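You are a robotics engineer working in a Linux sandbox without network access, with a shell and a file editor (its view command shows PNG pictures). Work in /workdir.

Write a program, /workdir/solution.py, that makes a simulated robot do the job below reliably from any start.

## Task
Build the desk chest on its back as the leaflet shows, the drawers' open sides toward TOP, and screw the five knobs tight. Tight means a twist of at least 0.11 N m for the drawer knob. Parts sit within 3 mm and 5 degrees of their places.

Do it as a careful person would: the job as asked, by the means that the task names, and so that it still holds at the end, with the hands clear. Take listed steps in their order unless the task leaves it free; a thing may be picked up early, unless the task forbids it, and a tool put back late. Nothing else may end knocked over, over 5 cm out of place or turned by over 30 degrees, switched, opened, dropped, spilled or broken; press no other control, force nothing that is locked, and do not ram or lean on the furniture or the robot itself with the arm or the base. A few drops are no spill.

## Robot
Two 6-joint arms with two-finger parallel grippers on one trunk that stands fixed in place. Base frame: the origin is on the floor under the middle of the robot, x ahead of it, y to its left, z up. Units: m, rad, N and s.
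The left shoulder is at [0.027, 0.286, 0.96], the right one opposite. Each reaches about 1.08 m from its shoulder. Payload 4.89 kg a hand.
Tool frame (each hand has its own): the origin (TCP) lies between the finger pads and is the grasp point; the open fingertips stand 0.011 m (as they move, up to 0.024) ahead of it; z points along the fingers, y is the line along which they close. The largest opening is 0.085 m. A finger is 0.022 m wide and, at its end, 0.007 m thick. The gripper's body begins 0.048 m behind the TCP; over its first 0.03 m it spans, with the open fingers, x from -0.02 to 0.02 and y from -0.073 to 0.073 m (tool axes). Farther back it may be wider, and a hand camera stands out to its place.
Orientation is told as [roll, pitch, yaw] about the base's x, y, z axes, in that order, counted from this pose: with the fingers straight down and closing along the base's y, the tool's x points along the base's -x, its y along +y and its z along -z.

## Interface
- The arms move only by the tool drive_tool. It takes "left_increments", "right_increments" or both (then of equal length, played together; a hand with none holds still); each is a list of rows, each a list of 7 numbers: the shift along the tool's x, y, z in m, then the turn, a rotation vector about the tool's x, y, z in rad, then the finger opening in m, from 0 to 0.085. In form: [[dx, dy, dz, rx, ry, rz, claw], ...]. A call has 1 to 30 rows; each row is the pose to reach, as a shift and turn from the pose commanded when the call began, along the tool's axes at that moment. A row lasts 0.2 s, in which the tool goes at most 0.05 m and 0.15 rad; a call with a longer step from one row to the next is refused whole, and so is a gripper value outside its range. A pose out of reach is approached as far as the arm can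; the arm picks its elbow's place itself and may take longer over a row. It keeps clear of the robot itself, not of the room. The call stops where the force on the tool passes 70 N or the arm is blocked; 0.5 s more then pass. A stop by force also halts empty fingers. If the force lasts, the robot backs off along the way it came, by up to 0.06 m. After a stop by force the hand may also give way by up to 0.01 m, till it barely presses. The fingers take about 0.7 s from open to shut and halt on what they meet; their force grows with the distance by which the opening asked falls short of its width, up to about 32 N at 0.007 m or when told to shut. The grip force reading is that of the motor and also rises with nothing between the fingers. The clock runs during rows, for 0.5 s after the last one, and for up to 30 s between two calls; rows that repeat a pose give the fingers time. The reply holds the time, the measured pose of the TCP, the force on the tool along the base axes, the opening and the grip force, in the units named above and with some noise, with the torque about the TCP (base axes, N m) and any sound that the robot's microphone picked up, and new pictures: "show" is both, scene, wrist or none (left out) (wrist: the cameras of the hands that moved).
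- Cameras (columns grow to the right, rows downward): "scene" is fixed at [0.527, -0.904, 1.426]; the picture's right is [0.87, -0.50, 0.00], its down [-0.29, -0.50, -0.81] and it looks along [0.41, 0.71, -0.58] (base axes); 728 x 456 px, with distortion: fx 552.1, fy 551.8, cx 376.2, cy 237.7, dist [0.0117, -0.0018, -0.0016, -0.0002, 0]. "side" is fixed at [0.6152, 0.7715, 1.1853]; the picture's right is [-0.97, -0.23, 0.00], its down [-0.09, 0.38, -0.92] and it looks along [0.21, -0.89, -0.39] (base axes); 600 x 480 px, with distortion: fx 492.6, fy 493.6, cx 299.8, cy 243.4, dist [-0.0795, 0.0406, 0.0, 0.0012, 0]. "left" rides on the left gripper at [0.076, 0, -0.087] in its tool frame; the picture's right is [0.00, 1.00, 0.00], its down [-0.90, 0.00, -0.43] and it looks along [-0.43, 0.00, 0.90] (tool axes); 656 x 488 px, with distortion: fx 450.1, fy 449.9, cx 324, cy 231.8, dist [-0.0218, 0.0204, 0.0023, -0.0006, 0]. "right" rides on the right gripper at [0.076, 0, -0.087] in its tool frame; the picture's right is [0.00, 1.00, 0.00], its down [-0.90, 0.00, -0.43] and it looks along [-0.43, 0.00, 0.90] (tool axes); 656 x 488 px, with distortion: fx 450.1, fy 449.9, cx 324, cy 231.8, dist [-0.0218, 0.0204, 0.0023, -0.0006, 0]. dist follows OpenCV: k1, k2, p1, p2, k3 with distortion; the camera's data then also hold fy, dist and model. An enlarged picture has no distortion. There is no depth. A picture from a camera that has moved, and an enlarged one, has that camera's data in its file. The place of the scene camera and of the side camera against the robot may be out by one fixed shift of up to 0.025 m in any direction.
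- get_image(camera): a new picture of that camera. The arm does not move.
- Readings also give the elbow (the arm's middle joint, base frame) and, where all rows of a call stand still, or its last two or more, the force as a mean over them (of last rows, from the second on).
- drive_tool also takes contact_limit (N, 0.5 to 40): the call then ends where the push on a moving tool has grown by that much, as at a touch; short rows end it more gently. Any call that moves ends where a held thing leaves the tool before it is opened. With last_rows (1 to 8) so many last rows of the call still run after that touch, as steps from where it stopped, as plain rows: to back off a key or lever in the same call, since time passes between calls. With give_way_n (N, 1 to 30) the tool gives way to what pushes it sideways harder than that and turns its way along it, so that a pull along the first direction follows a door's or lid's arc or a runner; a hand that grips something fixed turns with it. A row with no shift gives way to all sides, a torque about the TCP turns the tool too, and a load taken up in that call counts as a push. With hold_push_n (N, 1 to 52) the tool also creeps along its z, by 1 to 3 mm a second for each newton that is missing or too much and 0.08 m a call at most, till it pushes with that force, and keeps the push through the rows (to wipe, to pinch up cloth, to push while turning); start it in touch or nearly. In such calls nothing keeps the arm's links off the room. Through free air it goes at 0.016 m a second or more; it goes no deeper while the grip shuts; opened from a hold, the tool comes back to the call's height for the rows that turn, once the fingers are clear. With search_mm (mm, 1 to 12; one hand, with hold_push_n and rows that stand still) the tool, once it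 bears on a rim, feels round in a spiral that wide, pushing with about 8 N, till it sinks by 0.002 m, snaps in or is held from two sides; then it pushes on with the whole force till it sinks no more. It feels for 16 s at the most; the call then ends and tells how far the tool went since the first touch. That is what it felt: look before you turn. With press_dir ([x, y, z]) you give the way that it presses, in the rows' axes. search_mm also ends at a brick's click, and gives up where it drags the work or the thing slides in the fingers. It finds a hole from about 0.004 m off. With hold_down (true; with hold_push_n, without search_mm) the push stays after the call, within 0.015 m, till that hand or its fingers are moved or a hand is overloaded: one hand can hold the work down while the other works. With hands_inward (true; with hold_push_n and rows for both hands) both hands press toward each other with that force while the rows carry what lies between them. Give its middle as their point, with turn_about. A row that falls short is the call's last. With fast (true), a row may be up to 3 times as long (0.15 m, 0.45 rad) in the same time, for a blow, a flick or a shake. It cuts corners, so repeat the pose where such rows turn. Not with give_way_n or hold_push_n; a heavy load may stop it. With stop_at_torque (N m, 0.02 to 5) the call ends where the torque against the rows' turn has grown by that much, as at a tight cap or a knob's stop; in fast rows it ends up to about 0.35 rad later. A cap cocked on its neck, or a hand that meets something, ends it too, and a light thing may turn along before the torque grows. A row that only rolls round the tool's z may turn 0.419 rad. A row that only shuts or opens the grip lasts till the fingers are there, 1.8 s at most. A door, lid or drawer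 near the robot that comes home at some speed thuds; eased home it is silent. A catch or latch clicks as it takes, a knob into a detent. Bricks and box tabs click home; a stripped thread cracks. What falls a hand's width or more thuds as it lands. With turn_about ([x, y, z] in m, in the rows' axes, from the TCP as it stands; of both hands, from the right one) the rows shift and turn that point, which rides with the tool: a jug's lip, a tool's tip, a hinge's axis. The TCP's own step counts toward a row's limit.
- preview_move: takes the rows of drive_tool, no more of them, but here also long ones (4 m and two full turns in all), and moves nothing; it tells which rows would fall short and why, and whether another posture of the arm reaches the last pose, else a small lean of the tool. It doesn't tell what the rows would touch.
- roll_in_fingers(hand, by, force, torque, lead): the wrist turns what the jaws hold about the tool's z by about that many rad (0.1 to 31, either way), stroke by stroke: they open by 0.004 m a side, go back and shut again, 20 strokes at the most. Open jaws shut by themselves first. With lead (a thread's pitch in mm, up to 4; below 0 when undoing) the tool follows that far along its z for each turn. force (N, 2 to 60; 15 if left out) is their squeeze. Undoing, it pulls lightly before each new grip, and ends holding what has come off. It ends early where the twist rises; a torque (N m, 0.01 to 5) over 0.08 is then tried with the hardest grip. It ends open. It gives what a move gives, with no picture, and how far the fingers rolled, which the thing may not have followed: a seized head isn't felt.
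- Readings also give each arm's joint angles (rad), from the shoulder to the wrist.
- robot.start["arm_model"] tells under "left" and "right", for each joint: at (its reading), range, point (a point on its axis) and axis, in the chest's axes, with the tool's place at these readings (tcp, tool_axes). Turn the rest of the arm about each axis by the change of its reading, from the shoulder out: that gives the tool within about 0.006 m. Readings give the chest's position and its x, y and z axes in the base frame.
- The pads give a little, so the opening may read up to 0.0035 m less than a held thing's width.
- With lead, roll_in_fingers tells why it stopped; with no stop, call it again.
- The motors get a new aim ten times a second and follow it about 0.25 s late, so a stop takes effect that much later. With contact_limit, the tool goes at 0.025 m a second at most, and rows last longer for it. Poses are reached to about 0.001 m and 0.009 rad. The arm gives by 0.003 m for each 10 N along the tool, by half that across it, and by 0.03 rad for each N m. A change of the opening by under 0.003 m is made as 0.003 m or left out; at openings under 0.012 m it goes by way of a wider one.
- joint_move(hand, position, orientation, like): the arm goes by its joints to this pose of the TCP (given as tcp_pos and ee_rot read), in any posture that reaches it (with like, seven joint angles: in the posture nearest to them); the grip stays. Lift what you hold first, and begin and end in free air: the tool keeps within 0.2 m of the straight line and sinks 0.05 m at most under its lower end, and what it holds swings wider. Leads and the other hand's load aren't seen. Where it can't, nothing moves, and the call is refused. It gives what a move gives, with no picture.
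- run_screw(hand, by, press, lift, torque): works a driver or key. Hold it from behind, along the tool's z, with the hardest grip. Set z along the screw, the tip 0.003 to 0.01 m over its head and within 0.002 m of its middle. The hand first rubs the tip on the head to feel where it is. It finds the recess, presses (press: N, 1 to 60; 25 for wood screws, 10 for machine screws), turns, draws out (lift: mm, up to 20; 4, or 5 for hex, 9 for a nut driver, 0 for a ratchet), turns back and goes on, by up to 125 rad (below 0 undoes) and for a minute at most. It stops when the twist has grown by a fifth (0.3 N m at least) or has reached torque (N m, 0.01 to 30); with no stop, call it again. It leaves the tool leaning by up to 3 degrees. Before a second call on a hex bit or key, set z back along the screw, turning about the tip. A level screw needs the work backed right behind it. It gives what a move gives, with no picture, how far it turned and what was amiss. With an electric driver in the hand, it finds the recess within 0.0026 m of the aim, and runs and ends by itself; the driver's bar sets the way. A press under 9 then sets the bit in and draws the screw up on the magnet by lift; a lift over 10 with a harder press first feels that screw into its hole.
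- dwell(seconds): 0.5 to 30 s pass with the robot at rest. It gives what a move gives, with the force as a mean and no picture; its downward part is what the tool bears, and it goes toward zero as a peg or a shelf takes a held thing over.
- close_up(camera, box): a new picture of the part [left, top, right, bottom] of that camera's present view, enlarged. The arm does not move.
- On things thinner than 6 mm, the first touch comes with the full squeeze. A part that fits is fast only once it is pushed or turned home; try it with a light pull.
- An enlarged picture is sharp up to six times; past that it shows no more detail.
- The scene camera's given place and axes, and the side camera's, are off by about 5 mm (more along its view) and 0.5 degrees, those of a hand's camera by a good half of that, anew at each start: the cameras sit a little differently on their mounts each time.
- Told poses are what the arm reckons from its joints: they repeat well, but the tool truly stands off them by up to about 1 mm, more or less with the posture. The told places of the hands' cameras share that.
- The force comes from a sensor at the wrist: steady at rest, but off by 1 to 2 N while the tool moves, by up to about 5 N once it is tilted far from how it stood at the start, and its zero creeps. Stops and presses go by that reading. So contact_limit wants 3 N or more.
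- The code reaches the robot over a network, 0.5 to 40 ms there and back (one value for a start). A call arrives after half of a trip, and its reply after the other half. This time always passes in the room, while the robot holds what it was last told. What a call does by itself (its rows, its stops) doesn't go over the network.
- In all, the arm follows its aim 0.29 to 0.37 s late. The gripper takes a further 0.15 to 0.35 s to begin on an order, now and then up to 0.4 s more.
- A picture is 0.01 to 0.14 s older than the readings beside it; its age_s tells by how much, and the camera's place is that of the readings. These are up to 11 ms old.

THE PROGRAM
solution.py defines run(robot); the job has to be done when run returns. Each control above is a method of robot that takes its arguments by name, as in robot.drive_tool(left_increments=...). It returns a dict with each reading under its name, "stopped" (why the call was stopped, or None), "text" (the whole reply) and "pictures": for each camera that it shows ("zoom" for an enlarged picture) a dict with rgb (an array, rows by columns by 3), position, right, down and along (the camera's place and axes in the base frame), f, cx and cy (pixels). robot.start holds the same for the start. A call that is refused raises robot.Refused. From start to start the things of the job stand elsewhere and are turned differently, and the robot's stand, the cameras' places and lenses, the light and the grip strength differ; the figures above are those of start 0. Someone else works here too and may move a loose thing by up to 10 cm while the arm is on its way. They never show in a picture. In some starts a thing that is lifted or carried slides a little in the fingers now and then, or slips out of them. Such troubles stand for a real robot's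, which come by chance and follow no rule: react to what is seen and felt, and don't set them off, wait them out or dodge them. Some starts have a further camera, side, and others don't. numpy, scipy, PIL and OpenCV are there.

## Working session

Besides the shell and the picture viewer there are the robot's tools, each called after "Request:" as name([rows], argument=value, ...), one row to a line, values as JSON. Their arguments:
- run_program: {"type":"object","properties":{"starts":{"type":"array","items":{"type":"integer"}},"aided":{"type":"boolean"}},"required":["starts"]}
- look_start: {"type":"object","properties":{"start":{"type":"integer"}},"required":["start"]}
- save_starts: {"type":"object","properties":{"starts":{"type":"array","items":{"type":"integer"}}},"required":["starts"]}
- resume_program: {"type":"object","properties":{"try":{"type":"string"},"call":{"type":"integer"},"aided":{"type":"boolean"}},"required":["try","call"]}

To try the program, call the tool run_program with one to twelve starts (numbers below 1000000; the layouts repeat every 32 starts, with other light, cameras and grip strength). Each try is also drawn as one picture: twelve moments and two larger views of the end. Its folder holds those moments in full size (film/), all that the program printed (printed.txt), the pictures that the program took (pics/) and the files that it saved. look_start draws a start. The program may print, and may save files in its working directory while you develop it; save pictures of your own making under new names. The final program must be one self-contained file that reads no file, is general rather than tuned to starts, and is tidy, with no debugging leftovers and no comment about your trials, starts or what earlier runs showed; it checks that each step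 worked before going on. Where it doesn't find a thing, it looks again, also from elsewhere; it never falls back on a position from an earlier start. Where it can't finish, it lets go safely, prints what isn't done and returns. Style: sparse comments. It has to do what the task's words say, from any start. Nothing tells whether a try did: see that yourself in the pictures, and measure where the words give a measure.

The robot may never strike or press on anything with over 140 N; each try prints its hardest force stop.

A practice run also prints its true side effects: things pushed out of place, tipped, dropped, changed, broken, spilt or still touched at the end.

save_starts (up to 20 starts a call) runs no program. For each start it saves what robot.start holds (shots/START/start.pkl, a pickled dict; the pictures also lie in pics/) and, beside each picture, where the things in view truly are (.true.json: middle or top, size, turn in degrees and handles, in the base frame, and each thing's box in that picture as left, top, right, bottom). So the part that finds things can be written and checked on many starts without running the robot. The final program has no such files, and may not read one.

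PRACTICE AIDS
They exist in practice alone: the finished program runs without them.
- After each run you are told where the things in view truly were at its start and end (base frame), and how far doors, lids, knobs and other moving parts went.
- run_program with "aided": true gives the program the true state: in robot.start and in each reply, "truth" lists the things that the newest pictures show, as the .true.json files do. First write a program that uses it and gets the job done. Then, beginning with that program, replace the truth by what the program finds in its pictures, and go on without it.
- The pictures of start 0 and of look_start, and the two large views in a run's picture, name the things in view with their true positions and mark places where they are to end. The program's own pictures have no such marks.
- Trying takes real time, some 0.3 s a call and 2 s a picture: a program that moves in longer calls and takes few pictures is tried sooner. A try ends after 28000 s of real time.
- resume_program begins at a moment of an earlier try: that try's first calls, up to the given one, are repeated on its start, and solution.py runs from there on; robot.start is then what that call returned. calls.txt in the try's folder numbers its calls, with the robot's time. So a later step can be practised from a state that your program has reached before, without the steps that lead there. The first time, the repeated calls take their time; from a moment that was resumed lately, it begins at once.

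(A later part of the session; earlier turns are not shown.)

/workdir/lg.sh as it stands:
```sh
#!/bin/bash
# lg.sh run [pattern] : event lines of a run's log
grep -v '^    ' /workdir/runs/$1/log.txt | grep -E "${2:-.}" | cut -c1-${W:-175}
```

```bash
cd /workdir; cat src/h_moves.py src/i_drag.py src/i_knobs.py
```

```text
# ---------------------------------------------------------------- taking and putting

NUDGES = np.array([(0, 0), (1.5, 0), (-1.5, 0), (0, 1.5), (0, -1.5), (1.5, 1.5), (-1.5, -1.5), (1.5, -1.5), (-1.5, 1.5),
                   (3, 0), (-3, 0), (0, 3), (0, -3)]) / 1000


def in_pads(T):
    """The part of a small move that is left once the pads have centred and squared what is between them."""
    return frame(place(T) * (1, 0, 1), turn_of(T) * Y)


def close_on(arm, thing, grip, T):
    """Goes in with open fingers and grips."""
    start, opening = arm.goal, arm.claw
    arm.move(backed(T))
    touched = arm.move(T, step=0.005, contact_limit=10)
    miss = inv(T) @ arm.pose
    if not touched or miss[2, 3] > -0.003:
        if touched:
            arm.move(shifted(arm.goal, z=0.001))
            miss = inv(T) @ arm.pose
        arm.grip(0)
        if -0.004 < arm.gap - grip.width < 0.003:
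            arm.load, arm.hold, arm.width = thing, grip.hold @ in_pads(miss), grip.width
            return
        arm.grip(opening)
    arm.move(start, step=0.01)
    raise Trouble(f"the fingers did not get hold of a {thing.shape.name}")


def opening_at(arm, T, width, boxes):
    return min(OPEN, width + next((slack for slack in (0.02, 0.015) if arm.room(T, width, boxes, slack) > 0.003), SLACK))


def take(bench, thing, grip, lift=True):
    arm, shape = bench.clear_for(grip.arm), thing.shape
    arm.travel(approach(grip, bench.boxes()), bench.boxes(), claw=opening_at(arm, grip.tool, grip.width, bench.boxes(thing)), stay=2)
    scene = Scene([arm.look()], bench.known(thing))
    freedom = (0.0003, 0.0003, 0, 0, 0, 0 if shape is KNOB else 0.005)
    seen = scene.refine(shape, grip.pose, freedom, level_axes(grip.pose), (8, 6, 4, 3, 2))
    if scene.tally(shape.edges, seen)[1] > 0.04 and scene.score(shape, seen) < 0.25:
        thing.lost = True
        raise Trouble(f"a {shape.name} is no longer where it was")
    close_on(arm, thing, grip, seen @ inv(grip.pose) @ grip.tool)
    if lift and arm.move(shifted(arm.goal, z=LIFT), step=0.005, contact_limit=35):
        arm.move(shifted(arm.goal, z=-0.002))
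        let_go(bench, arm)
        raise Trouble(f"a {shape.name} is stuck")


def regard(bench, arm):
    """Sees with both cameras how the load sits in the fingers. Tells whether it is where it was thought to be."""
    views = [arm.look(), bench.parked.watch(place(arm.pose @ inv(arm.hold)))]
    views[1].hide(arm.pose, arm.gap)
    shape, scene, hand = arm.load.shape, Scene(views, bench.known(arm.load)), views[0].tool
    x, z, turn = table(np.arange(-6, 7) * 0.002, np.arange(-2, 12) * 0.002, np.arange(-18, 19) * 0.02).T
    poses = hand @ frame(vectors(x, 0, z), vectors(0, turn, 0)) @ inv(arm.hold)
    fits = [scene.refine(shape, T, (0.002, 0.0005, 0.002, 0.003, 0.03, 0.003), arm.hold)
            for T in [hand @ inv(arm.hold), *scene.best(shape.edges[::3], poses, 3)]]
    scores = [scene.match(shape.edges, T) - 0.05 * (k > 0) for k, T in enumerate(fits)]
    moved = in_pads(inv(fits[np.argmax(scores)] @ arm.hold) @ hand)
    slip = max(norm(place(moved)), norm(turn_of(moved)) * norm(shape.body.half))
    if max(scores) > 0.25:
        trust = 1 if slip > 0.002 else 0.5
        arm.hold = arm.hold @ frame(trust * place(moved), trust * turn_of(moved))
    return max(scores) > 0.25 and slip < 0.002


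def let_go(bench, arm):
    thing, arm.load = arm.load, None
    thing.pose = arm.pose @ inv(arm.hold)
    arm.grip(opening_at(arm, arm.pose, arm.width, bench.boxes(thing)))
    arm.move(backed(arm.goal), step=0.012)


def bring(bench, arm, T):
    """Carries the load to a little over T."""
    arm.travel(shifted(T, z=0.025) @ arm.hold, bench.boxes(arm.load), stay=2)
    regard(bench, arm)


def set_down(bench, arm, T):
    bring(bench, arm, T)
    arm.move(shifted(T, z=0.008) @ arm.hold, step=0.01)
    arm.move(shifted(T, z=-0.008) @ arm.hold, step=0.003, contact_limit=4)
    let_go(bench, arm)


def unload(bench, arm):
    """Sets the load down on the best free spot, however it is held."""
    holds, options = holds_at(arm.hold[None], arm.width, place(arm.hold)[None], 0), []
    for rest in rests_of(arm.load.shape)[0]:
        poses, costs = bench.free_spots(arm.load, rest)
        costs = costs + strain(arm, poses[:, None] @ holds.pose, holds, bench.boxes(arm.load))[:, 0]
        options += [(costs.min(), poses[costs.argmin()])] if len(costs) else []
    set_down(bench, arm, min(options, key=lambda option: option[0])[1])


def spiral(T, size):
    shares = np.arange(1, 21) / 20
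    return list(shifted(T, size * shares * np.cos(5 * PI * shares), size * shares * np.sin(5 * PI * shares)))


def enter(arm, T, guide, lever):
    """Lowers the load into the mouth of its guides, rubbing it about where it bears on them. Tells whether it went in."""
    arm.settle(shifted(T, z=guide + 0.004), lever)
    arm.rest(6)
    weight, moment = arm.force[2], arm.wrist_moment

    def bears():
        tipping = lever > 0.075 and abs((arm.wrist_moment - moment) @ T[:3, 1]) > 0.09
        return tipping or arm.force[2] - weight > np.clip(0.15 / lever, 1.5, 5)

    for depth in np.unique(np.minimum(np.arange(1, 5) * 0.002, 0.7 * guide)):
        low = shifted(T, z=guide - depth)
        arm.move(low, step=0.002, stay=4)
        for size in (0.0015, 0.0028):
            if bears():
                arm.drive(spiral(low, size) + [low] * 6)
        if bears():
            return False
    return True


def slide(arm, T, press):
    """Pushes the load down its guides, yielding to them sideways."""
    for limit in (8, 12):
        drift = place(arm.pose) - place(arm.goal)
        T = shifted(T, *drift[:2] * (abs(drift[:2]) > 0.0007))
        arm.move(shifted(T, z=-press), step=0.005, contact_limit=limit)
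        left = arm.pose[2, 3] - T[2, 3]
        arm.move(shifted(T, z=left + 0.001))
        if left < 0.0025:
            break


def put_in(bench, arm, seat):
    """Slides the load into its seat. Where the fingers have no room, it glides the last bit by itself."""
    thing, guide = arm.load, seat.shape.guide
    bring(bench, arm, shifted(seat.pose, z=guide))
    for x, y in NUDGES:
        T = shifted(seat.pose, x, y) @ arm.hold
        entered = enter(arm, T, guide, norm(seat.shape.body.half[:2]))
        if regard(bench, arm) and entered:
            early, = headroom(*arm.balls(T[None], arm.width, SLACK), bench.boxes(thing), 0.003, 0.001, guide / 2)
            slide(arm, shifted(T, z=early), 0 if early else 0.005)
            return let_go(bench, arm)
        arm.move(shifted(T, z=guide + 0.012), step=0.004)
    raise Trouble(f"the {seat.name} does not go in")


def press_home(bench, thing):
    """Presses with a fingertip on the higher end of a thing that may stand proud in its guides."""
    ends = carry(thing.pose @ thing.shape.body.pose, table((-0.7, 0.7), 0, (-1, 1)) * thing.shape.body.half)
    x, y, z = ends[ends[:, 2].argmax()]
    arm = bench.nearer((x, y, z))
    yaw, pitch = table(arm.heading((x, y)) + np.array([0, 0.5, -0.5]), (0, -0.2, -0.4, -0.6)).T
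    tools = shifted(backed(tool((x, y, RIM), yaw, pitch), fingertip(0)), z=-0.011 * np.sin(pitch))
    T = tools[np.argmax(np.minimum(arm.spare(shifted(tools, z=z - RIM + 0.03)), arm.spare(tools)).clip(max=0.02) + 0.001 * pitch)]
    arm.travel(shifted(T, z=z - RIM + 0.025), bench.boxes(), claw=0)
    arm.move(shifted(T, z=-0.004), step=0.005, contact_limit=15)
    arm.move(shifted(arm.goal, z=0.04))


# ---------------------------------------------------------------- dragging what can't be gripped

CELL, BRINK = 0.005, corners(BENCH)[0, 0] + 0.018


def lie_of(thing):
    """The pose and half sizes of a thing's body, with z its most upright axis and x the longer of the others."""
    body = thing.pose @ thing.shape.body.pose
    up = abs(body[2, :3]).argmax()
    long = np.argmax(thing.shape.body.half * (np.arange(3) != up))
    x, z = body[:3, long], body[:3, up] * np.sign(body[2, up])
    lie = np.r_[np.c_[x, np.cross(z, x), z, place(body)], [[0, 0, 0, 1]]]
    return lie, thing.shape.body.half[[long, 3 - long - up, up]]


def relief(grid, boxes):
    """The height of the highest box over each point of the grid."""
    return np.max([np.maximum(100 - 100 * ray_hits(box, 100 * Z, grid - 100 * Z), 0) for box in boxes], 0).astype(np.float32)


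def find_lane(bench, thing):
    """Poses that take a lying thing to open ground or, if it is too wide to grip, partly over the bench's front edge.

    The lane never goes up a step, and meets loose things only where it has to. None if there is no lane.
    """
    lie, half = lie_of(thing)
    heading, wide = math.atan2(lie[1, 0], lie[0, 0]), 2 * half[1] > OPEN - SLACK
    extent = abs(upright(0 * Z, -heading) @ lie)[:2, :3] @ half
    grid = level_grid((BRINK + 0.22, lie[1, 3], 0), (0.36, 0.48), CELL)
    yaws, inner = np.arange(-26, 27) * 0.06, np.s_[26:-26:2, 26:-26:2]

    def under(boxes, margin):
        heights, spots = relief(grid, boxes), level_grid(0 * Z, 0.17, CELL)
        masks = (np.all(abs(carry(upright(0 * Z, -heading - yaw), spots)[..., :2]) < extent + margin, -1) for yaw in yaws)
        return np.array([cv2.dilate(heights, np.uint8(mask))[inner] for mask in masks])

    fixed = FIXTURES + [WALL] + LEAFLET.boxes(bench.leaflet) + [box for other in bench.things if other.seat for box in other.shape.boxes(other.pose)]
    level, near = under(fixed, -0.002), under(bench.boxes(thing), 0.012 if wide else 0.04)
    spots, nodes = grid[inner], np.arange(level.size).reshape(level.shape)
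    toll = 1 + 30 * np.sqrt(near) + 4 * (spots[..., 0] < -0.21) + 20 * (abs(spots[..., 1]) > 0.52)
    if wide:
        off_middle = abs(carry(bench.left.station, spots)[..., 1]) > 0.13  # right before the trunk no hand can lie level
        goal = (under(fixed, 0.012) < 0.001) & (abs(spots[..., 0] - BRINK) < CELL) & off_middle & (norm(spots - place(lie), axis=-1) > 0.04)
    else:
        goal = (near < 0.001) & (abs(spots[..., 0] + 0.1) < 0.1)
    moves = np.array([move for move in itertools.product((-1, 0, 1), repeat=3) if any(move[1:])])
    here = nodes[1:-1, 1:-1, 1:-1].reshape(-1, 1).repeat(len(moves), 1)
    there = here + moves @ nodes.strides // nodes.itemsize
    downhill = level.flat[there] < level.flat[here] + 0.002
    graph = csr_matrix(((toll.flat[there] * norm(moves * (2, 1, 1), axis=1))[downhill], (here[downhill], there[downhill])), (nodes.size,) * 2)
    start = nodes[abs(yaws).argmin()].flat[norm(spots - place(lie), axis=-1).argmin()]
    costs, before = dijkstra(graph, indices=start, return_predecessors=True)
    way = [np.argmin(np.where(goal.ravel(), costs, np.inf))]
    while before[way[0]] >= 0:
        way.insert(0, before[way[0]])
    if len(way) < 2 or not goal.flat[way[-1]]:
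        return None
    k, i, j = np.unravel_index(way, nodes.shape)
    return upright(spots[i, j], yaws[k]) @ shifted(thing.pose, *-place(lie)[:2])


def drag(bench, thing, lane):
    """Presses on the thing with both fingertips and draws it along the lane as far as a hand can. Tells whether one could."""
    (lie, half), boxes = lie_of(thing), bench.boxes(thing)
    yaw, pitch = table(np.arange(24) * PI / 12, np.arange(-4, 5) / 4).T
    gaps = np.clip(2 / np.maximum(abs(np.sin(yaw)) / half[0], abs(np.cos(yaw)) / half[1]) - 0.04, 0, 0.078)
    tools = lie @ tool(vectors(0, 0, half[2] + 0.011 * abs(np.sin(pitch))), yaw, pitch) @ frame(vectors(0, 0, -fingertip(gaps)))
    paths, options = (lane[:28] @ inv(thing.pose))[:, None] @ tools, []
    for arm in bench.arms:
        free = (arm.spare(paths) > 0.01) & (arm.room(paths, gaps, boxes) > 0.002) & (arm.spare(raised(paths, 0.04)) > 0.01)
        counts = np.cumprod(free, 0).sum(0)
        k = np.argmax(counts + 20 * gaps - pitch ** 2 - 0.1 * abs(arm.posture(tools)[1]))
        options.append((counts[k], arm.spare(tools[k]), k, arm))
    count, _, k, arm = max(options, key=lambda option: option[:2])
    if count < 2:
        return False
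    bench.clear_for(arm).travel(shifted(tools[k], z=0.03), bench.boxes(), claw=gaps[k], stay=2)
    thing.lost = True
    if arm.move(shifted(tools[k], z=-0.012), step=0.004, contact_limit=6):
        path = shifted(paths[np.r_[0, :count, count - 1], k], z=arm.goal[2, 3] - tools[k, 2, 3])
        arm.drive(path, hold_push_n=10, press_dir=(-arm.goal[2, :3]).tolist())
        arm.grip(gaps[k] + 0.006)
        thing.pose = lane[count - 1]
    arm.move(shifted(arm.goal, z=0.04), step=0.015)
    bench.find_lost()
    return True


# ---------------------------------------------------------------- the knobs

LEAD = 0.001
LOOSE = KNOB_WIDTH + SLACK
TIGHT = 0.11


def set_on(bench, arm, home):
    """Feels the drawer's front with the knob, then lowers the knob until it sinks over the stud."""
    beside = home @ frame(-0.016 * X)
    bring(bench, arm, shifted(beside, z=0.003))
    arm.move(shifted(beside, z=0.007) @ arm.hold, step=0.01)
    if not arm.move(shifted(beside, z=-0.008) @ arm.hold, step=0.002, contact_limit=5):
        raise Trouble("a knob does not touch the drawer")
    arm.hold = shifted(arm.hold, z=(arm.pose @ inv(arm.hold))[2, 3] - home[2, 3])
    arm.move(*(shifted(T, z=STUD + 0.008) @ arm.hold for T in (beside, home)), step=0.01, stay=2)
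    scene, knob = Scene([arm.look()], bench.known(arm.load)), arm.pose @ inv(arm.hold)
    seen = scene.refine(KNOB, knob, (0.002, 0, 0, 0, 0, 0), slacks=(12, 8, 5, 3, 2))
    if scene.match(KNOB.edges, seen) > 0.3:
        arm.hold = inv(seen) @ arm.pose
    for x, y in NUDGES * 0.8:
        top = shifted(home, x, y, STUD)
        arm.settle(shifted(top, z=0.004) @ arm.hold)
        arm.move(shifted(top, z=-0.0045) @ arm.hold, step=0.0012, stay=3)
        if (arm.pose @ inv(arm.hold))[2, 3] < top[2, 3] - 0.0015:
            return
        arm.move(shifted(top, z=0.005) @ arm.hold)
    raise Trouble("a knob does not find its stud")


def tighten(arm, pose_at, yaw):
    """With the fingers round the seated knob, turns it in small steps until it clearly bears enough torque."""
    free, twists = [], []
    for _ in range(5):
        arm.rest(3)
        free.append(arm.moment[2])
    arm.grip(0)
    for step in range(1, 16):
        arm.drive([pose_at(yaw - 0.035 * step)] * 3)
        twists.append(arm.moment[2] - np.mean(free))
        if any(np.sum(twists[-count:]) / count > TIGHT + margin for count, margin in ((2, 0.1), (5, 0.05), (10, 0.02))):
            return True
    return False


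def screw(arm, home, usual_hold, low, high):
    """Turns the knob down stroke by stroke between the two yaws; tells whether it got tight."""
    x, y, start = place(arm.pose @ inv(arm.hold))
    turn = 0.0

    def pose_at(yaw, ahead=0.0):
        return upright((x, y, max(home[2, 3], start - (turn + ahead) * LEAD / 2 / PI) - 0.001), yaw) @ arm.hold

    def yaw_now():
        return (low + high) / 2 + wrap(yaw_of(arm.pose @ inv(arm.hold)) - (low + high) / 2)

    def arc(start, end, swing):
        return np.linspace(start, end, 2 + int(abs(end - start) / swing))[1:]

    while turn < 55 and abs(arm.gap - KNOB_WIDTH) < 0.003:
        first, free = yaw_now(), arm.moment[2]
        yaws = arc(first, low, 0.14 if turn + first - low < 33 else 0.1)
        stopped = arm.drive([pose_at(yaw, first - yaw) for yaw in yaws], stop_at_torque=0.16) or arm.moment[2] - free > 0.1
        last = yaw_now()
        turn += max(first - last, 0.3)
        arm.hold = usual_hold
        back = [arm.goal] + [shifted(pose_at(yaw), z=0.001) for yaw in arc(last, high, 0.3)]
        arm.drive(back + back[-1:] * 3, claw=[LOOSE] * (len(back) + 2) + [LOOSE if stopped else 0], fast=True)
        if stopped and tighten(arm, pose_at, high):
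            return True
    return False


def screw_on(bench, thing, plan):
    arm = bench.clear_for(plan.take.arm)
    low, high = sweep(arm, plan.seat.pose, plan.take.hold, bench.boxes(thing))
    begun = guided(thing, plan.seat)
    stud = place(thing.pose if begun else plan.seat.pose) * (1, 1, 0) + RIM * Z
    if norm((stud - place(thing.pose))[:2]) > 0.025:
        stud = bench.locate_stud(arm, plan.seat)
    if stud is None:
        raise Trouble(f"the stud for the {plan.seat.name} is not to be seen")
    home = upright(stud + KNOB.height / 2 * Z, np.clip(arm.heading(stud), low + 0.5, high))
    if begun:
        pose = shifted(home, z=max(thing.pose[2, 3] - home[2, 3], 0))
        take(bench, thing, plan.take._replace(pose=pose, tool=pose @ plan.take.hold), lift=False)
    else:
        take(bench, thing, plan.take)
        set_on(bench, arm, home)
    tight = screw(arm, home, plan.take.hold, low, high)
    let_go(bench, arm)
    if not tight:
        raise Trouble("a knob does not get tight")
```

```bash
cd /workdir; cat src/j_job.py src/dev.py src/x7.py
```

```text
# ---------------------------------------------------------------- the job

PATIENCE, DEAR = 20, 11


class Job:
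    def __init__(self, robot):
        self.bench, self.focus = Bench(robot), None

    def open_seats(self):
        return [seat for step in STEPS for seat in step if not any(thing.seat is seat for thing in self.bench.things)]

    def get_bearings(self):
        views = [view for arm in self.bench.arms for view in self.bench.locate_station(arm)]
        self.bench.leaflet = find_leaflet(views)
        self.bench.survey()

    def in_the_way(self, thing, poses, margin=0.0):
        """The highest stray thing that this one would meet at the poses."""
        points = carry(poses, thing.shape.core)
        strays = [other for other in self.bench.things if not (other is thing or other.seat or other.lost)]
        return next((other for other in sorted(strays, key=lambda other: -other.pose[2, 3])
                     if clearance(points, 0, other.shape.boxes(other.pose)).min() < margin), None)

    def finish(self, thing, seat):
        """Makes sure that a thing in its guides is home."""
        for _ in range(3):
            if self.bench.confirm(thing, seat):
                return
            if thing.shape in (SIDE, KNOB):
                break
            press_home(self.bench, thing)
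        thing.lost = True
        raise Trouble(f"the {seat.name} is not home")

    def carry_out(self, thing, plan):
        bench = self.bench
        try:
            if plan.seat and thing.shape is KNOB:
                screw_on(bench, thing, plan)
            else:
                take(bench, thing, plan.take)
                put_in(bench, plan.put.arm, plan.seat) if plan.seat else set_down(bench, plan.put.arm, plan.put.pose)
        except Dropped:
            if thing.shape is not KNOB and plan.seat and norm(place(thing.pose - plan.seat.pose)[:2]) < 0.02:
                thing.lost = False
                thing.lost = not bench.confirm(thing, plan.seat)
            raise
        except Trouble:
            plan.take.arm.failed.append(plan.take.tool)
            thing.misses += 1
            raise
        if plan.seat:
            self.finish(thing, plan.seat)

    def drag_clear(self, thing, aside):
        """Drags a lying thing toward where it can be gripped, or takes something out of its lane. Tells whether it could."""
        lane = find_lane(self.bench, thing) if lie_of(thing)[1][2] < 0.03 else None
        if lane is None:
            return False
        stray = self.in_the_way(thing, np.concatenate([shifted(lane[min(3, len(lane) - 1):], z=-fall) for fall in (0, RACK_TOP)]), 0.007)
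        if not stray:
            thing.misses = 0
            return drag(self.bench, thing, lane)
        self.bench.reserved = [Box(T @ thing.shape.body.pose, thing.shape.body.half + 0.012) for T in lane[::-3]]
        return not aside and self.shift(stray, stray.seats, True)

    def shift(self, thing, seats, aside=False):
        """Makes one move with the thing, toward one of the seats or just aside. Tells whether there was one."""
        self.focus = thing
        self.bench.study(thing)
        plan = plan_move(self.bench, thing, seats, aside)
        if (not plan or plan.cost + 3 * thing.misses > DEAR) and self.drag_clear(thing, aside):
            return True
        if plan:
            self.carry_out(thing, plan)
        return bool(plan)

    def advance(self):
        """Makes one move toward filling a seat of the first step that is not finished."""
        self.bench.reserved, waiting = [], self.open_seats()
        seats = next(seats for step in STEPS if (seats := [seat for seat in step if seat in waiting]))
        things = [thing for thing in self.bench.things if not thing.seat and not thing.lost and set(thing.seats) & set(seats)]
        if seats[0].shape is KNOB or seats[0].shape in DRAWERS:
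            things.sort(key=lambda thing: norm(place(thing.pose)[:2]))
        for thing in things:
            self.focus = thing
            own = [seat for seat in thing.seats if seat in seats]
            begun = [seat for seat in own if guided(thing, seat)]
            if begun and thing.shape is not KNOB:
                return self.finish(thing, begun[0])
            own = begun or own[:1 if thing.shape is KNOB else 5]
            over_seats = [shifted(seat.pose, z=np.arange(0, 0.1, 0.01)) for seat in own]
            stray = self.in_the_way(thing, np.concatenate(over_seats + [shifted(thing.pose, z=np.array([0.006, 0.015]))]))
            if self.shift(stray, stray.seats, True) if stray else self.shift(thing, own):
                return
        raise Trouble(f"there is no way to get at the {seats[0].name}")

    def free_hands(self):
        """Sets down what the hands still hold."""
        for arm in self.bench.arms:
            try:
                if arm.load:
                    unload(self.bench, arm)
            except Trouble:
                if arm.load:
                    arm.move(shifted(arm.goal, z=-carry(arm.pose @ inv(arm.hold), arm.load.shape.core)[:, 2].min()), contact_limit=4)
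                    let_go(self.bench, arm)

    def take_stock(self):
        self.free_hands()
        if self.focus and not self.focus.seat:
            self.bench.review(place(self.focus.pose))
        self.bench.find_lost()

    def work(self):
        """Goes on until the chest is built, or many moves in a row have filled no seat."""
        self.get_bearings()
        fewest, moves, unsure = math.inf, 0, False
        while self.open_seats() and moves < PATIENCE:
            try:
                self.take_stock() if unsure else self.advance()
                unsure = False
            except Trouble as trouble:
                print("Trouble:", trouble)
                unsure = True
            moves = moves + 1 + 2 * bool(self.bench.lost()) if len(self.open_seats()) >= fewest else 0
            fewest = min(fewest, len(self.open_seats()))


def run(robot):
    job = Job(robot)
    for step in [job.work, job.free_hands] + [partial(job.bench.park, arm) for arm in job.bench.arms]:
        try:
            step()
        except Trouble as trouble:
            print("Stopped:", trouble)
    missing = [seat.name for seat in job.open_seats()]
    print("Not done: " + ", ".join(missing) if missing else "The chest is built and its knobs are tight.")


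# ---- development only
import pickle, os, time, traceback, base64, random
np.set_printoptions(suppress=True, linewidth=200, precision=4)
_LOG = open('log.txt', 'w')
def L(*a):
    print(*map(short, a), file=_LOG); _LOG.flush()
def short(x):
    if isinstance(x, np.ndarray) and x.shape == (4, 4): return 'T%s%s' % (x[:3, 3].round(4), turn_of(x @ DOWN if x[2, 2] < -0.3 else x).round(2))
    if isinstance(x, Arm): return x.name
    if isinstance(x, (float, np.floating)): return '%.3f' % x
    return str(x)
def diff(A, B):
    D = inv(A) @ B
    return 'd%s%s' % ((place(D) * 1000).round(1), (turn_of(D) * 1000).round().astype(int))
_n, TAG, TRUTH, CALLS, JOB, ALL = [0], ['v'], [None], [0], [None], {}
DROP = {}
RESUME = {}
class Spy:
    def __init__(s, robot):
        s._r = robot; s.start = dict(robot.start); s.Refused = robot.Refused
        if robot.start['time'] > 1: s.start['pictures'] = {k: robot.get_image(camera=k)['pictures'][k] for k in ('left', 'right')}
    def __getattr__(s, k):
        f = getattr(s._r, k)
        def g(**kw):
            r = f(**kw); CALLS[0] += 1
            if r.get('truth') and r.get('pictures'):
                T = r['truth']; TRUTH[0] = T if isinstance(T, list) else T['things']
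            return r
        return g
def nearest(shape, T):
    arm = JOB[0].bench.right if T[1, 3] < 0 else JOB[0].bench.left
    c = carry(arm.station @ T, (0, 0, 0.0045 * (shape in DRAWERS)))
    ts = [t for t in TRUTH[0] or [] if shape.name in t['name']]
    if not ts: return 'truth -'
    t = min(ts, key=lambda t: norm(np.array(t['centre']) - c))
    return 'truth%s y%s t%s' % (((np.array(t['centre']) - c) * 1000).round().astype(int), t['yaw'], t['tilt'])
def state():
    b = JOB[0].bench; seats = list(itertools.chain(*STEPS))
    return dict(arms=[(a.station, a.mount, a.aim, a.claw, a.cast, a.camera) for a in b.arms], leaflet=b.leaflet, parked=b.arms.index(b.parked) if b.parked else None,
                things=[(t.pose, t.lost, seats.index(t.seat) if t.seat else None) for t in b.things],
                loads=[(b.things.index(a.load), a.hold, a.width) if a.load else None for a in b.arms])
def restore(b, st):
    seats = list(itertools.chain(*STEPS))
    for a, v in zip(b.arms, st['arms']): a.station, a.mount, a.aim, a.claw, a.cast, a.camera = v[:6]; a.read(a.reply)
    b.leaflet = st['leaflet']; b.parked = None if st['parked'] is None else b.arms[st['parked']]
    for t, (pose, lost, seat) in zip(b.things, st['things']): t.pose, t.lost, t.seat = pose, lost, None if seat is None else seats[seat]
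def hook(owner, name):
    def deco(f):
        old = owner[name] if isinstance(owner, dict) else getattr(owner, name)
        def new(*a, **k): return f(old, *a, **k)
        owner.__setitem__(name, new) if isinstance(owner, dict) else setattr(owner, name, new)
    return deco
G = globals()
@hook(View, '__init__')
def _(old, self, picture, arm):
    old(self, picture, arm)
    _n[0] += 1
    self.name = name = '%03d_%s_%s' % (_n[0], TAG[0], arm.name[0])
    cv2.imwrite(name + '.png', picture['rgb'][:, :, ::-1])
    pickle.dump(dict(picture={k: v for k, v in picture.items() if k != 'rgb'}, station=arm.station, mount=arm.mount, camera=arm.camera, cast=arm.cast, truth=TRUTH[0], tool=arm.pose, gap=arm.gap, state=state()), open(name + '.pkl', 'wb'))
@hook(Arm, 'drive')
def _(old, self, poses, claw=None, **o):
    try:
        return old(self, poses, claw, **o)
    finally:
        e = np.r_[self.pose[:3, 3] - poses[-1][:3, 3], turn_of(self.pose @ inv(poses[-1]))] * 1000
        extra = [l for l in self.reply['text'].split('\n') if l.startswith('heard')]
        L('   ', CALLS[0], self.name[0], 't%.0f' % self.reply['time'], len(poses), self.pose, 'e', np.round(e, 1), 'F', np.round(self.force, 1), 'M', np.round(self.moment, 2), 'b%.2f' % (self.wrist_moment @ self.pose[:3, 1]), 'g', '%.4f' % self.gap, 'm%.3f' % self.spare(self.pose), (self.reply['stopped'] or '')[8:75], *extra)
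def tagged(owner, name, tag):
    @hook(owner, name)
    def _(old, *a, **k):
        before, TAG[0] = TAG[0], tag
        try: return old(*a, **k)
        finally: TAG[0] = before
for o, n, t in ((Bench, 'locate_station', 'cal'), (Bench, 'survey', 'sur'), (Bench, 'study', 'study'), (Bench, 'review', 'rev'), (Bench, 'search', 'close'),
                (G, 'take', 'take'), (G, 'regard', 'held'), (Bench, 'locate_stud', 'stud'), (G, 'set_on', 'seton'), (Bench, 'confirm', 'home')): tagged(o, n, t)
@hook(Bench, 'check')
def _(old, self, thing, views):
    before, sc = thing.pose, Scene(views, self.known(thing))
    r = old(self, thing, views)
    T = sc.refine(thing.shape, thing.pose) if thing.seat else thing.pose
    L(' check', views[-1].name, thing.shape.name, 'LOST' if thing.lost else 'seated' if thing.seat else 'ok', 's%.2f' % sc.score(thing.shape, T), 'vis%.2f' % sc.tally(thing.shape.edges, T)[1], diff(before, T), nearest(thing.shape, T))
    return r
@hook(Scene, 'search')
def _(old, self, shape, centre, reach, *a):
    t = time.time(); r = old(self, shape, centre, reach, *a)
    L(' search', self.sights[-1].view.name, shape.name, centre.round(3), [round(float(s), 2) for s, _ in r[:3]], *([r[0][1], nearest(shape, r[0][1])] if r else []), '%.0fs' % (time.time() - t))
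    return r
@hook(Scene, 'open_side')
def _(old, *a):
    r = old(*a); L(' votes', r); return r
@hook(Bench, 'survey')
def _(old, self):
    old(self); L('SURVEY lost:', [t.shape.name for t in self.lost()])
@hook(Planner, 'best')
def _(old, self, aside=False):
    t = time.time(); p = old(self, aside)
    def desc(g): return '%s w%.0f tip%s tilt%.2f' % (g.arm.name[0], g.width * 1000, np.round(carry(g.hold, (0, 0, fingertip(g.width))) * 1000).astype(int), np.arccos(min(1, -g.tool[2, 2])))
    L('PLAN', self.shape.name, self.thing.pose, 'aside' * aside, *(['NONE'] if p is None else ['%.2f' % p.cost, desc(p.take), '->', p.seat.name if p.seat else short(p.put.pose)]))
    return p
@hook(G, 'close_on')
def _(old, arm, thing, grip, T):
    L(' last look', diff(grip.tool, T)); return old(arm, thing, grip, T)
@hook(G, 'regard')
def _(old, bench, arm):
    before = arm.hold; ALL['m'] = []; r = old(bench, arm); m = ALL.pop('m'); s, T, sc = max(m, key=lambda p: p[0])
    L(' regard', _n[0], r, 's%.2f/%.2f' % (m[0][0], s), diff(before, inv(T) @ sc.sights[0].view.tool), 'TAKEN' * (arm.hold is not before), nearest(arm.load.shape, arm.pose @ inv(arm.hold)))
    return r
@hook(Scene, 'match')
def _(old, self, edges, poses, *a):
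    r = old(self, edges, poses, *a)
    if 'm' in ALL and poses.ndim == 2: ALL['m'].append((r, poses, self))
    return r
@hook(Bench, 'locate_stud')
def _(old, self, arm, seat):
    n = _n[0]; r = old(self, arm, seat); L(' stud', _n[0] - n, None if r is None else ((r - place(seat.pose))[:2] * 1000).round(1)); return r
@hook(G, 'find_lane')
def _(old, bench, thing):
    t = time.time(); r = old(bench, thing); L(' LANE', *(['NONE'] if r is None else [len(r), r[0], r[-1]]), '%.0fs' % (time.time() - t)); return r
@hook(G, 'press_home')
def _(old, *a):
    L(' PRESS'); return old(*a)
@hook(G, 'enter')
def _(old, *a):
    r = old(*a)
    if not r: L(' enter failed')
    return r
@hook(G, 'screw')
def _(old, *a):
    t = a[0].reply['time']; r = old(*a); L(' screw', r, '%.0fs' % (a[0].reply['time'] - t), a[3], a[4]); return r
@hook(Job, 'advance')
def _(old, self):
    self.bench.left.rest(1)
    pickle.dump(state(), open('state_%d.pkl' % CALLS[0], 'wb'))
    L('ADVANCE call', CALLS[0], 'open', len(self.open_seats()))
    try: return old(self)
    except Trouble as e:
        L('TROUBLE', e); ALL['troubles'] = ALL.get('troubles', 0) + 1
        if ALL['troubles'] > DROP.get('most', 8): raise RuntimeError('too many troubles')
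        raise
@hook(Arm, 'travel')
def _(old, self, end, boxes, **o):
    if self.load and random.random() < DROP.get(self.load.shape.name, 0) and not getattr(self.load, 'dropped', False):
        self.load.dropped = True
        path = self.route(self.goal, end, boxes, carry(inv(self.hold), self.load.shape.core), self.width)
        k = random.randrange(len(path)); rows = [self.goal]
        for T in path[:k + 1]: rows.extend(between(rows[-1], T, 0.048, 0.14))
        more = list(rows)
        for T in path[k + 1:k + 3]: more.extend(between(more[-1], T, 0.048, 0.14))
        more = more[:len(rows) + 1]
        self.drive(more[1:], claw=[0] * (len(more) - 3) + [min(OPEN, self.width + 0.008)] * 2 if len(more) > 3 else min(OPEN, self.width + 0.008))
        L('FORCED DROP', self.load.shape.name, k, len(path), self.pose @ inv(self.hold))
        self.lose_load()
    return old(self, end, boxes, **o)
@hook(Job, '__init__')
def _(old, self, robot):
    old(self, robot); JOB[0] = self
@hook(Job, 'get_bearings')
def _(old, self):
    key = round(self.bench.left.reply['time'], 1)
    if key > 1:
        restore(self.bench, pickle.loads(base64.b64decode(min(RESUME.items(), key=lambda kv: abs(kv[0] - key))[1])))
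        ALL.get('resumed', lambda job: None)(self)
    else:
        old(self); L('BEARINGS', self.bench.left.station, self.bench.right.station, self.bench.leaflet)
@hook(G, 'run')
def _(old, robot):
    robot = Spy(robot)
    try: old(robot); L('END', [s.name for s in JOB[0].open_seats()])
    except Exception as e:
        L('CRASH', traceback.format_exc()[-900:]); print('CRASH', repr(e))
DROP.update({'small drawer': 0.5, 'wide drawer': 0.5, 'knob': 0.4}, most=30)
```

```bash
cd /workdir; for s in 128 133 135; do echo == $s; W=170 ./lg.sh 051_start$s 'ADV|PLAN|LANE|TROUBLE|FORCED|END' | grep -n -E 'FORCED|TROUBLE|LANE|NONE|END' | head -14; done; cat src/b_shapes.py
```

```text
== 128
25:FORCED DROP small drawer 23 68 T[-0.1175 -0.0741  0.1657][-0.    0.    0.77]
26:TROUBLE a small drawer slipped out of the fingers
35:FORCED DROP wide drawer 5 14 T[ 0.0619 -0.2634  0.1535][-0.    0.   -1.56]
36:TROUBLE a wide drawer slipped out of the fingers
39: LANE 37 T[ 0.128  -0.2556  0.0245][-1.54  0.39 -0.39] T[-0.232  -0.2556  0.0245][-1.55  0.34 -0.35] 1s
41:FORCED DROP knob 13 26 T[-0.2056 -0.3842  0.0368][-0.   -0.   -0.01]
42:TROUBLE a knob slipped out of the fingers
45: LANE 37 T[ 0.128  -0.2558  0.0243][-1.54  0.39 -0.4 ] T[-0.232  -0.2358  0.0243][-1.55  0.3  -0.3 ] 1s
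48: LANE 37 T[ 0.128  -0.2546  0.0243][-1.53  0.39 -0.4 ] T[-0.232  -0.2346  0.0243][-1.55  0.3  -0.31] 1s
51: LANE 37 T[ 0.128  -0.2535  0.0241][-1.53  0.38 -0.4 ] T[-0.232  -0.2335  0.0241][-1.55  0.29 -0.3 ] 1s
54: LANE 37 T[ 0.128  -0.2528  0.0238][-1.53  0.38 -0.4 ] T[-0.232  -0.2328  0.0238][-1.55  0.29 -0.3 ] 1s
57: LANE 37 T[ 0.128  -0.2518  0.0237][-1.53  0.38 -0.39] T[-0.232  -0.2318  0.0237][-1.55  0.28 -0.3 ] 1s
60: LANE 37 T[ 0.128  -0.2511  0.0243][-1.54  0.38 -0.39] T[-0.232  -0.2311  0.0243][-1.55  0.28 -0.29] 1s
63: LANE 36 T[ 0.118  -0.25    0.0238][-1.53  0.37 -0.39] T[-0.232  -0.23    0.0238][-1.55  0.28 -0.29] 1s
== 133
25:FORCED DROP small drawer 23 31 T[-0.0928 -0.0238  0.1645][ 0.    0.   -1.94]
26:TROUBLE a small drawer slipped out of the fingers
28:PLAN small drawer T[0.2187 0.0767 0.0412][1.04 0.62 1.34]  NONE
29: LANE NONE 0s
31:TROUBLE a wide drawer is no longer where it was
33:PLAN small drawer T[0.2187 0.0767 0.0412][1.04 0.62 1.34]  NONE
34: LANE NONE 0s
37:PLAN small drawer T[0.2187 0.0767 0.0412][1.04 0.62 1.34]  NONE
38: LANE NONE 2s
41:PLAN small drawer T[0.2187 0.0767 0.0412][1.04 0.62 1.34]  NONE
42: LANE NONE 0s
45:PLAN small drawer T[0.2187 0.0767 0.0412][1.04 0.62 1.34]  NONE
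46: LANE NONE 0s
49:PLAN small drawer T[0.2187 0.0767 0.0412][1.04 0.62 1.34]  NONE
== 135
27:FORCED DROP small drawer 6 21 T[-0.0815 -0.228   0.0948][ 0.   -0.01 -2.38]
28:TROUBLE a small drawer slipped out of the fingers
37:FORCED DROP wide drawer 5 28 T[-0.054 -0.261  0.093][-0.    0.01  0.85]
38:TROUBLE a wide drawer slipped out of the fingers
40:PLAN wide drawer T[-0.0158 -0.3065  0.0242][1.45 0.62 0.65]  NONE
41: LANE 23 T[-0.012  -0.3065  0.0242][1.45 0.62 0.65] T[-0.232  -0.3065  0.0242][1.45 0.62 0.65] 2s
48:FORCED DROP small drawer 21 22 T[-0.0367 -0.0814  0.1627][-0.   -0.   -1.57]
49:TROUBLE a small drawer slipped out of the fingers
52:FORCED DROP knob 10 13 T[0.0118 0.068  0.1442][-0.    0.   -0.47]
53:TROUBLE a knob slipped out of the fingers
56: LANE 11 T[-0.052   0.0647  0.1059][ 0.    0.   -1.81] T[-0.152   0.0847  0.1059][ 0.    0.   -1.81] 0s
59: LANE 12 T[-0.052   0.0677  0.1061][ 0.    0.   -2.53] T[-0.162   0.0777  0.1061][ 0.    0.   -2.53] 1s
62: LANE 11 T[-0.052   0.0691  0.105 ][ 0.    0.   -2.81] T[-0.152   0.0891  0.105 ][ 0.    0.   -2.81] 1s
65: LANE 11 T[-0.052   0.0691  0.1052][ 0.    0.   -2.89] T[-0.152   0.0891  0.1052][ 0.    0.   -2.89] 1s


# ---------------------------------------------------------------- the shapes of the things

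HALF_TURNS = frame(turn=PI * np.array([0 * X, X, Y, Z]))
SPINS = upright(0 * Z, np.arange(36) * PI / 18)
PANEL_TOP, RACK_TOP, RIM = 0.010, 0.018, 0.095
KNOB_WIDTH, STUD, DRAWER_HEIGHT = 0.023, 0.009, 0.085


def edge_points(a, b, one, other, spacing=0.004):
    """Points along an edge, each with the edge's direction and the normals of its two faces."""
    a, b = np.array(a, float), np.array(b, float)
    count = max(1, round(norm(b - a) / spacing))
    return [(a + (b - a) * (k + 0.5) / count, unit(b - a), one, other) for k in range(count)]


def prism_edges(outline, bottom, top, spacing=0.004):
    """The edges of an upright prism on an anticlockwise outline, without the hollow upright ones."""
    points = vectors(*np.transpose(outline), 0)
    outward = unit(np.cross(np.roll(points, -1, 0) - points, Z))
    edges = []
    for a, b, before, out in zip(points, np.roll(points, -1, 0), np.roll(outward, 1, 0), outward):
        edges += edge_points(a + top * Z, b + top * Z, out, Z, spacing)
        edges += edge_points(a + bottom * Z, b + bottom * Z, out, -Z, spacing)
        if np.cross(before, out)[2] > 0.5:
            edges += edge_points(a + bottom * Z, a + top * Z, before, out, spacing)
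    return edges


def rectangle(length, width):
    return np.array([(-1, -1), (1, -1), (1, 1), (-1, 1)]) * (length / 2, width / 2)


def notches(places, y, mouth, bottom, depth):
    """Corners of notches in a face at y, in anticlockwise order."""
    way = -np.sign(y)
    return [(x + way * dx / 2, y + way * dy) for x in sorted(places, reverse=y > 0)
            for dx, dy in ((-mouth, 0), (-bottom, depth), (bottom, depth), (mouth, 0))]


def tongue(x, thickness, root):
    """Corners of a board's end at x with its dovetail, in anticlockwise order."""
    way = np.sign(x)
    half = [(0, thickness), (0, root), (0.006, root + 0.002)]
    return ([(x + way * dx, -way * dy / 2) for dx, dy in half] + [(x + way * dx, way * dy / 2) for dx, dy in half[::-1]])


def face_points(box, faces=(X, -X, Y, -Y, Z, -Z)):
    """Points on faces of a box, in the form of points on edges."""
    grids = [[[way] if way else np.linspace(-1, 1, 3 + 2 * int(half / 0.03) + 2)[1:-1] for way, half in zip(face, box.half)]
             for face in faces]
    return np.array([(point, face, face, face) for face, grid in zip(faces, grids)
                     for point in carry(box.pose, table(*grid) * box.half)])


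def pale(red, yellow):
    """Like the next two, it takes hues as measured against those of the back panel."""
    return (red > -0.13) & (red < 0.11 + 0.6 * yellow) & (red > 0.4 * yellow - 0.13)


def brown(red, yellow):
    return (red > -0.1) & (red > 0.02 + 0.55 * yellow)


def brass(red, yellow):
    return (yellow > 0.28) & (red < 0.5 * yellow - 0.08)


class Shape:
    """A kind of thing, in a frame at its middle with z up as it stands in the chest."""

    def __init__(self, name, body, edges, turns=(0,), solids=None, guide=0.085, skin=None):
        self.name, self.body, self.guide = name, body, guide
        self.skin = skin or {pale: face_points(body)}
        self.edges, self.turns, self.solids = np.array(edges), HALF_TURNS[list(turns)], solids or [body]
        self.variants = HALF_TURNS[{1: [0, 1, 2, 3], 2: [0, 3], 4: [0]}[len(turns)]]
        self.height = 2 * body.half[2]
        self.core = carry(body.pose, table(*(np.linspace(-1, 1, 2 + int(half / 0.012)) * max(half - 0.004, 0.001)
                                             for half in body.half)))

    def boxes(self, T):
        return [Box(T @ box.pose, box.half) for box in self.solids]


def prism(name, outline, length, width, height, turns, guide=0.085, tint=pale):
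    body = block(length, (-width / 2, width / 2), (-height / 2, height / 2))
    return Shape(name, body, prism_edges(outline, -height / 2, height / 2), turns, None, guide, {tint: face_points(body)})


def board(name, front, back):
    outline = (notches(back, -0.006, 0.011, 0.011, 0.003) + tongue(0.1165, 0.012, 0.008)
               + notches(front, 0.006, 0.011, 0.011, 0.003) + tongue(-0.1165, 0.012, 0.008))
    return prism(name, outline, (-0.1165, 0.1165), 0.012, 0.085, (0, 2))


def drawer(name, length):
    """The front is up and the open side toward -y."""
    x, y, z, front, wall = length / 2, 0.025, DRAWER_HEIGHT / 2, DRAWER_HEIGHT / 2 - 0.010, 0.005
    edges = prism_edges(rectangle(length, 2 * y), -z, z)
    ring = vectors(*rectangle(length, 2 * y).T, front)
    for a, b, out in zip(ring, np.roll(ring, -1, 0), (-Y, X, Y, -X)):
        edges += edge_points(a, b, out, out)
    mouth = [(wall - x, -y, front), (wall - x, -y, wall - z), (x - wall, -y, wall - z), (x - wall, -y, front)]
    for a, b in zip(mouth, mouth[1:]):
        edges += edge_points(a, b, -Y, -Y)
    solids = [block((-x, x), (-y, y), (front, z)), block((-x, x), (y - wall, y), (-z, z)),
              block((-x, x), (-y, y), (-z, wall - z)), block((-x, wall - x), (-y, y), (-z, z)),
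              block((x - wall, x), (-y, y), (-z, z)), block((-0.003, 0.003), (-0.003, 0.003), (z, z + STUD))]
    skin = {brown: face_points(solids[0]), pale: face_points(block((-x, x), (-y, y), (-z, front)), (X, -X, Y, -Y, -Z))}
    return Shape(name, block((-x, x), (-y, y), (-z, z)), edges, solids=solids, skin=skin)


def knob():
    profile = np.array([(3, -11.5), (8.5, -11.5), (8.5, -8), (6, -3), (11.5, -0.5), (11.5, 7.7), (7.9, 11.8), (0, 11.8)]) / 1000
    normals = unit(np.diff(profile, axis=0)[:, ::-1] * (1, -1))
    edges = []
    for k, angle in itertools.product((0, 1, 2, 4, 5, 6), np.arange(0, 2 * PI, PI / 12)):
        spin = np.array([(math.cos(angle), math.sin(angle), 0), Z])
        edges.append((profile[k] @ spin, np.cross(Z, spin[0]), normals[max(k - 1, 0)] @ spin, normals[k] @ spin))
    solids = [block((-0.0105, 0.0105), (-0.0105, 0.0105), (-0.0005, 0.010)), block((-0.006, 0.006), (-0.006, 0.006), (-0.0115, 0))]
    return Shape("knob", block(*[(-0.0115, 0.0115)] * 3), edges, solids=solids, guide=STUD,
                 skin={brass: np.array([(point, Z, Z, -Z) for point in table(*[(-0.006, 0, 0.006)] * 2, (-0.007, 0.004))])})


SLOTS = (-0.069, -0.006, 0.057)
SIDE = prism("side", [(-0.0825, -0.007), *tongue(0.0765, 0.014, 0.007), *notches(SLOTS, 0.007, 0.009, 0.011, 0.0065),
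                      (-0.0825, 0.007)], (-0.0825, 0.0765), 0.014, 0.090, (0,), guide=0.005)
FLOOR, TOP, SHELF = board("floor", [0], []), board("top", [], [-0.0405, 0.0405]), board("shelf", [-0.0405, 0.0405], [0])
DIVIDER = prism("divider", rectangle(0.056, 0.010), (-0.028, 0.028), 0.010, 0.085, (0, 1, 2, 3))
FOOT = prism("foot", [*rectangle(0.0194, 0.0274), (-0.0097, 0.004), (-0.0035, 0.005), (-0.0035, -0.005), (-0.0097, -0.004)],
             (-0.010, 0.010), 0.028, 0.085, (0, 1), tint=brown)
SMALL, WIDE, KNOB = drawer("small drawer", 0.070), drawer("wide drawer", 0.110), knob()
LEAFLET = prism("leaflet", rectangle(0.42, 0.002), (-0.21, 0.21), 0.002, 0.297, (0,))
BOARDS, DRAWERS = (FLOOR, TOP, SHELF), (SMALL, WIDE)

BENCH = block((-0.25, 0.45), (-0.65, 0.65), (-0.05, 0))
FIXTURES = [BENCH, block((-0.0907, 0.0963), (-0.14, 0.14), (0, PANEL_TOP)), block((-0.111, 0.117), (-0.048, 0.048), (0, PANEL_TOP)),
            block((-0.043, 0.033), (-0.16, 0.16), (0, PANEL_TOP)), block((-0.203, 0.14), (0.187, 0.453), (0, RACK_TOP))]
```

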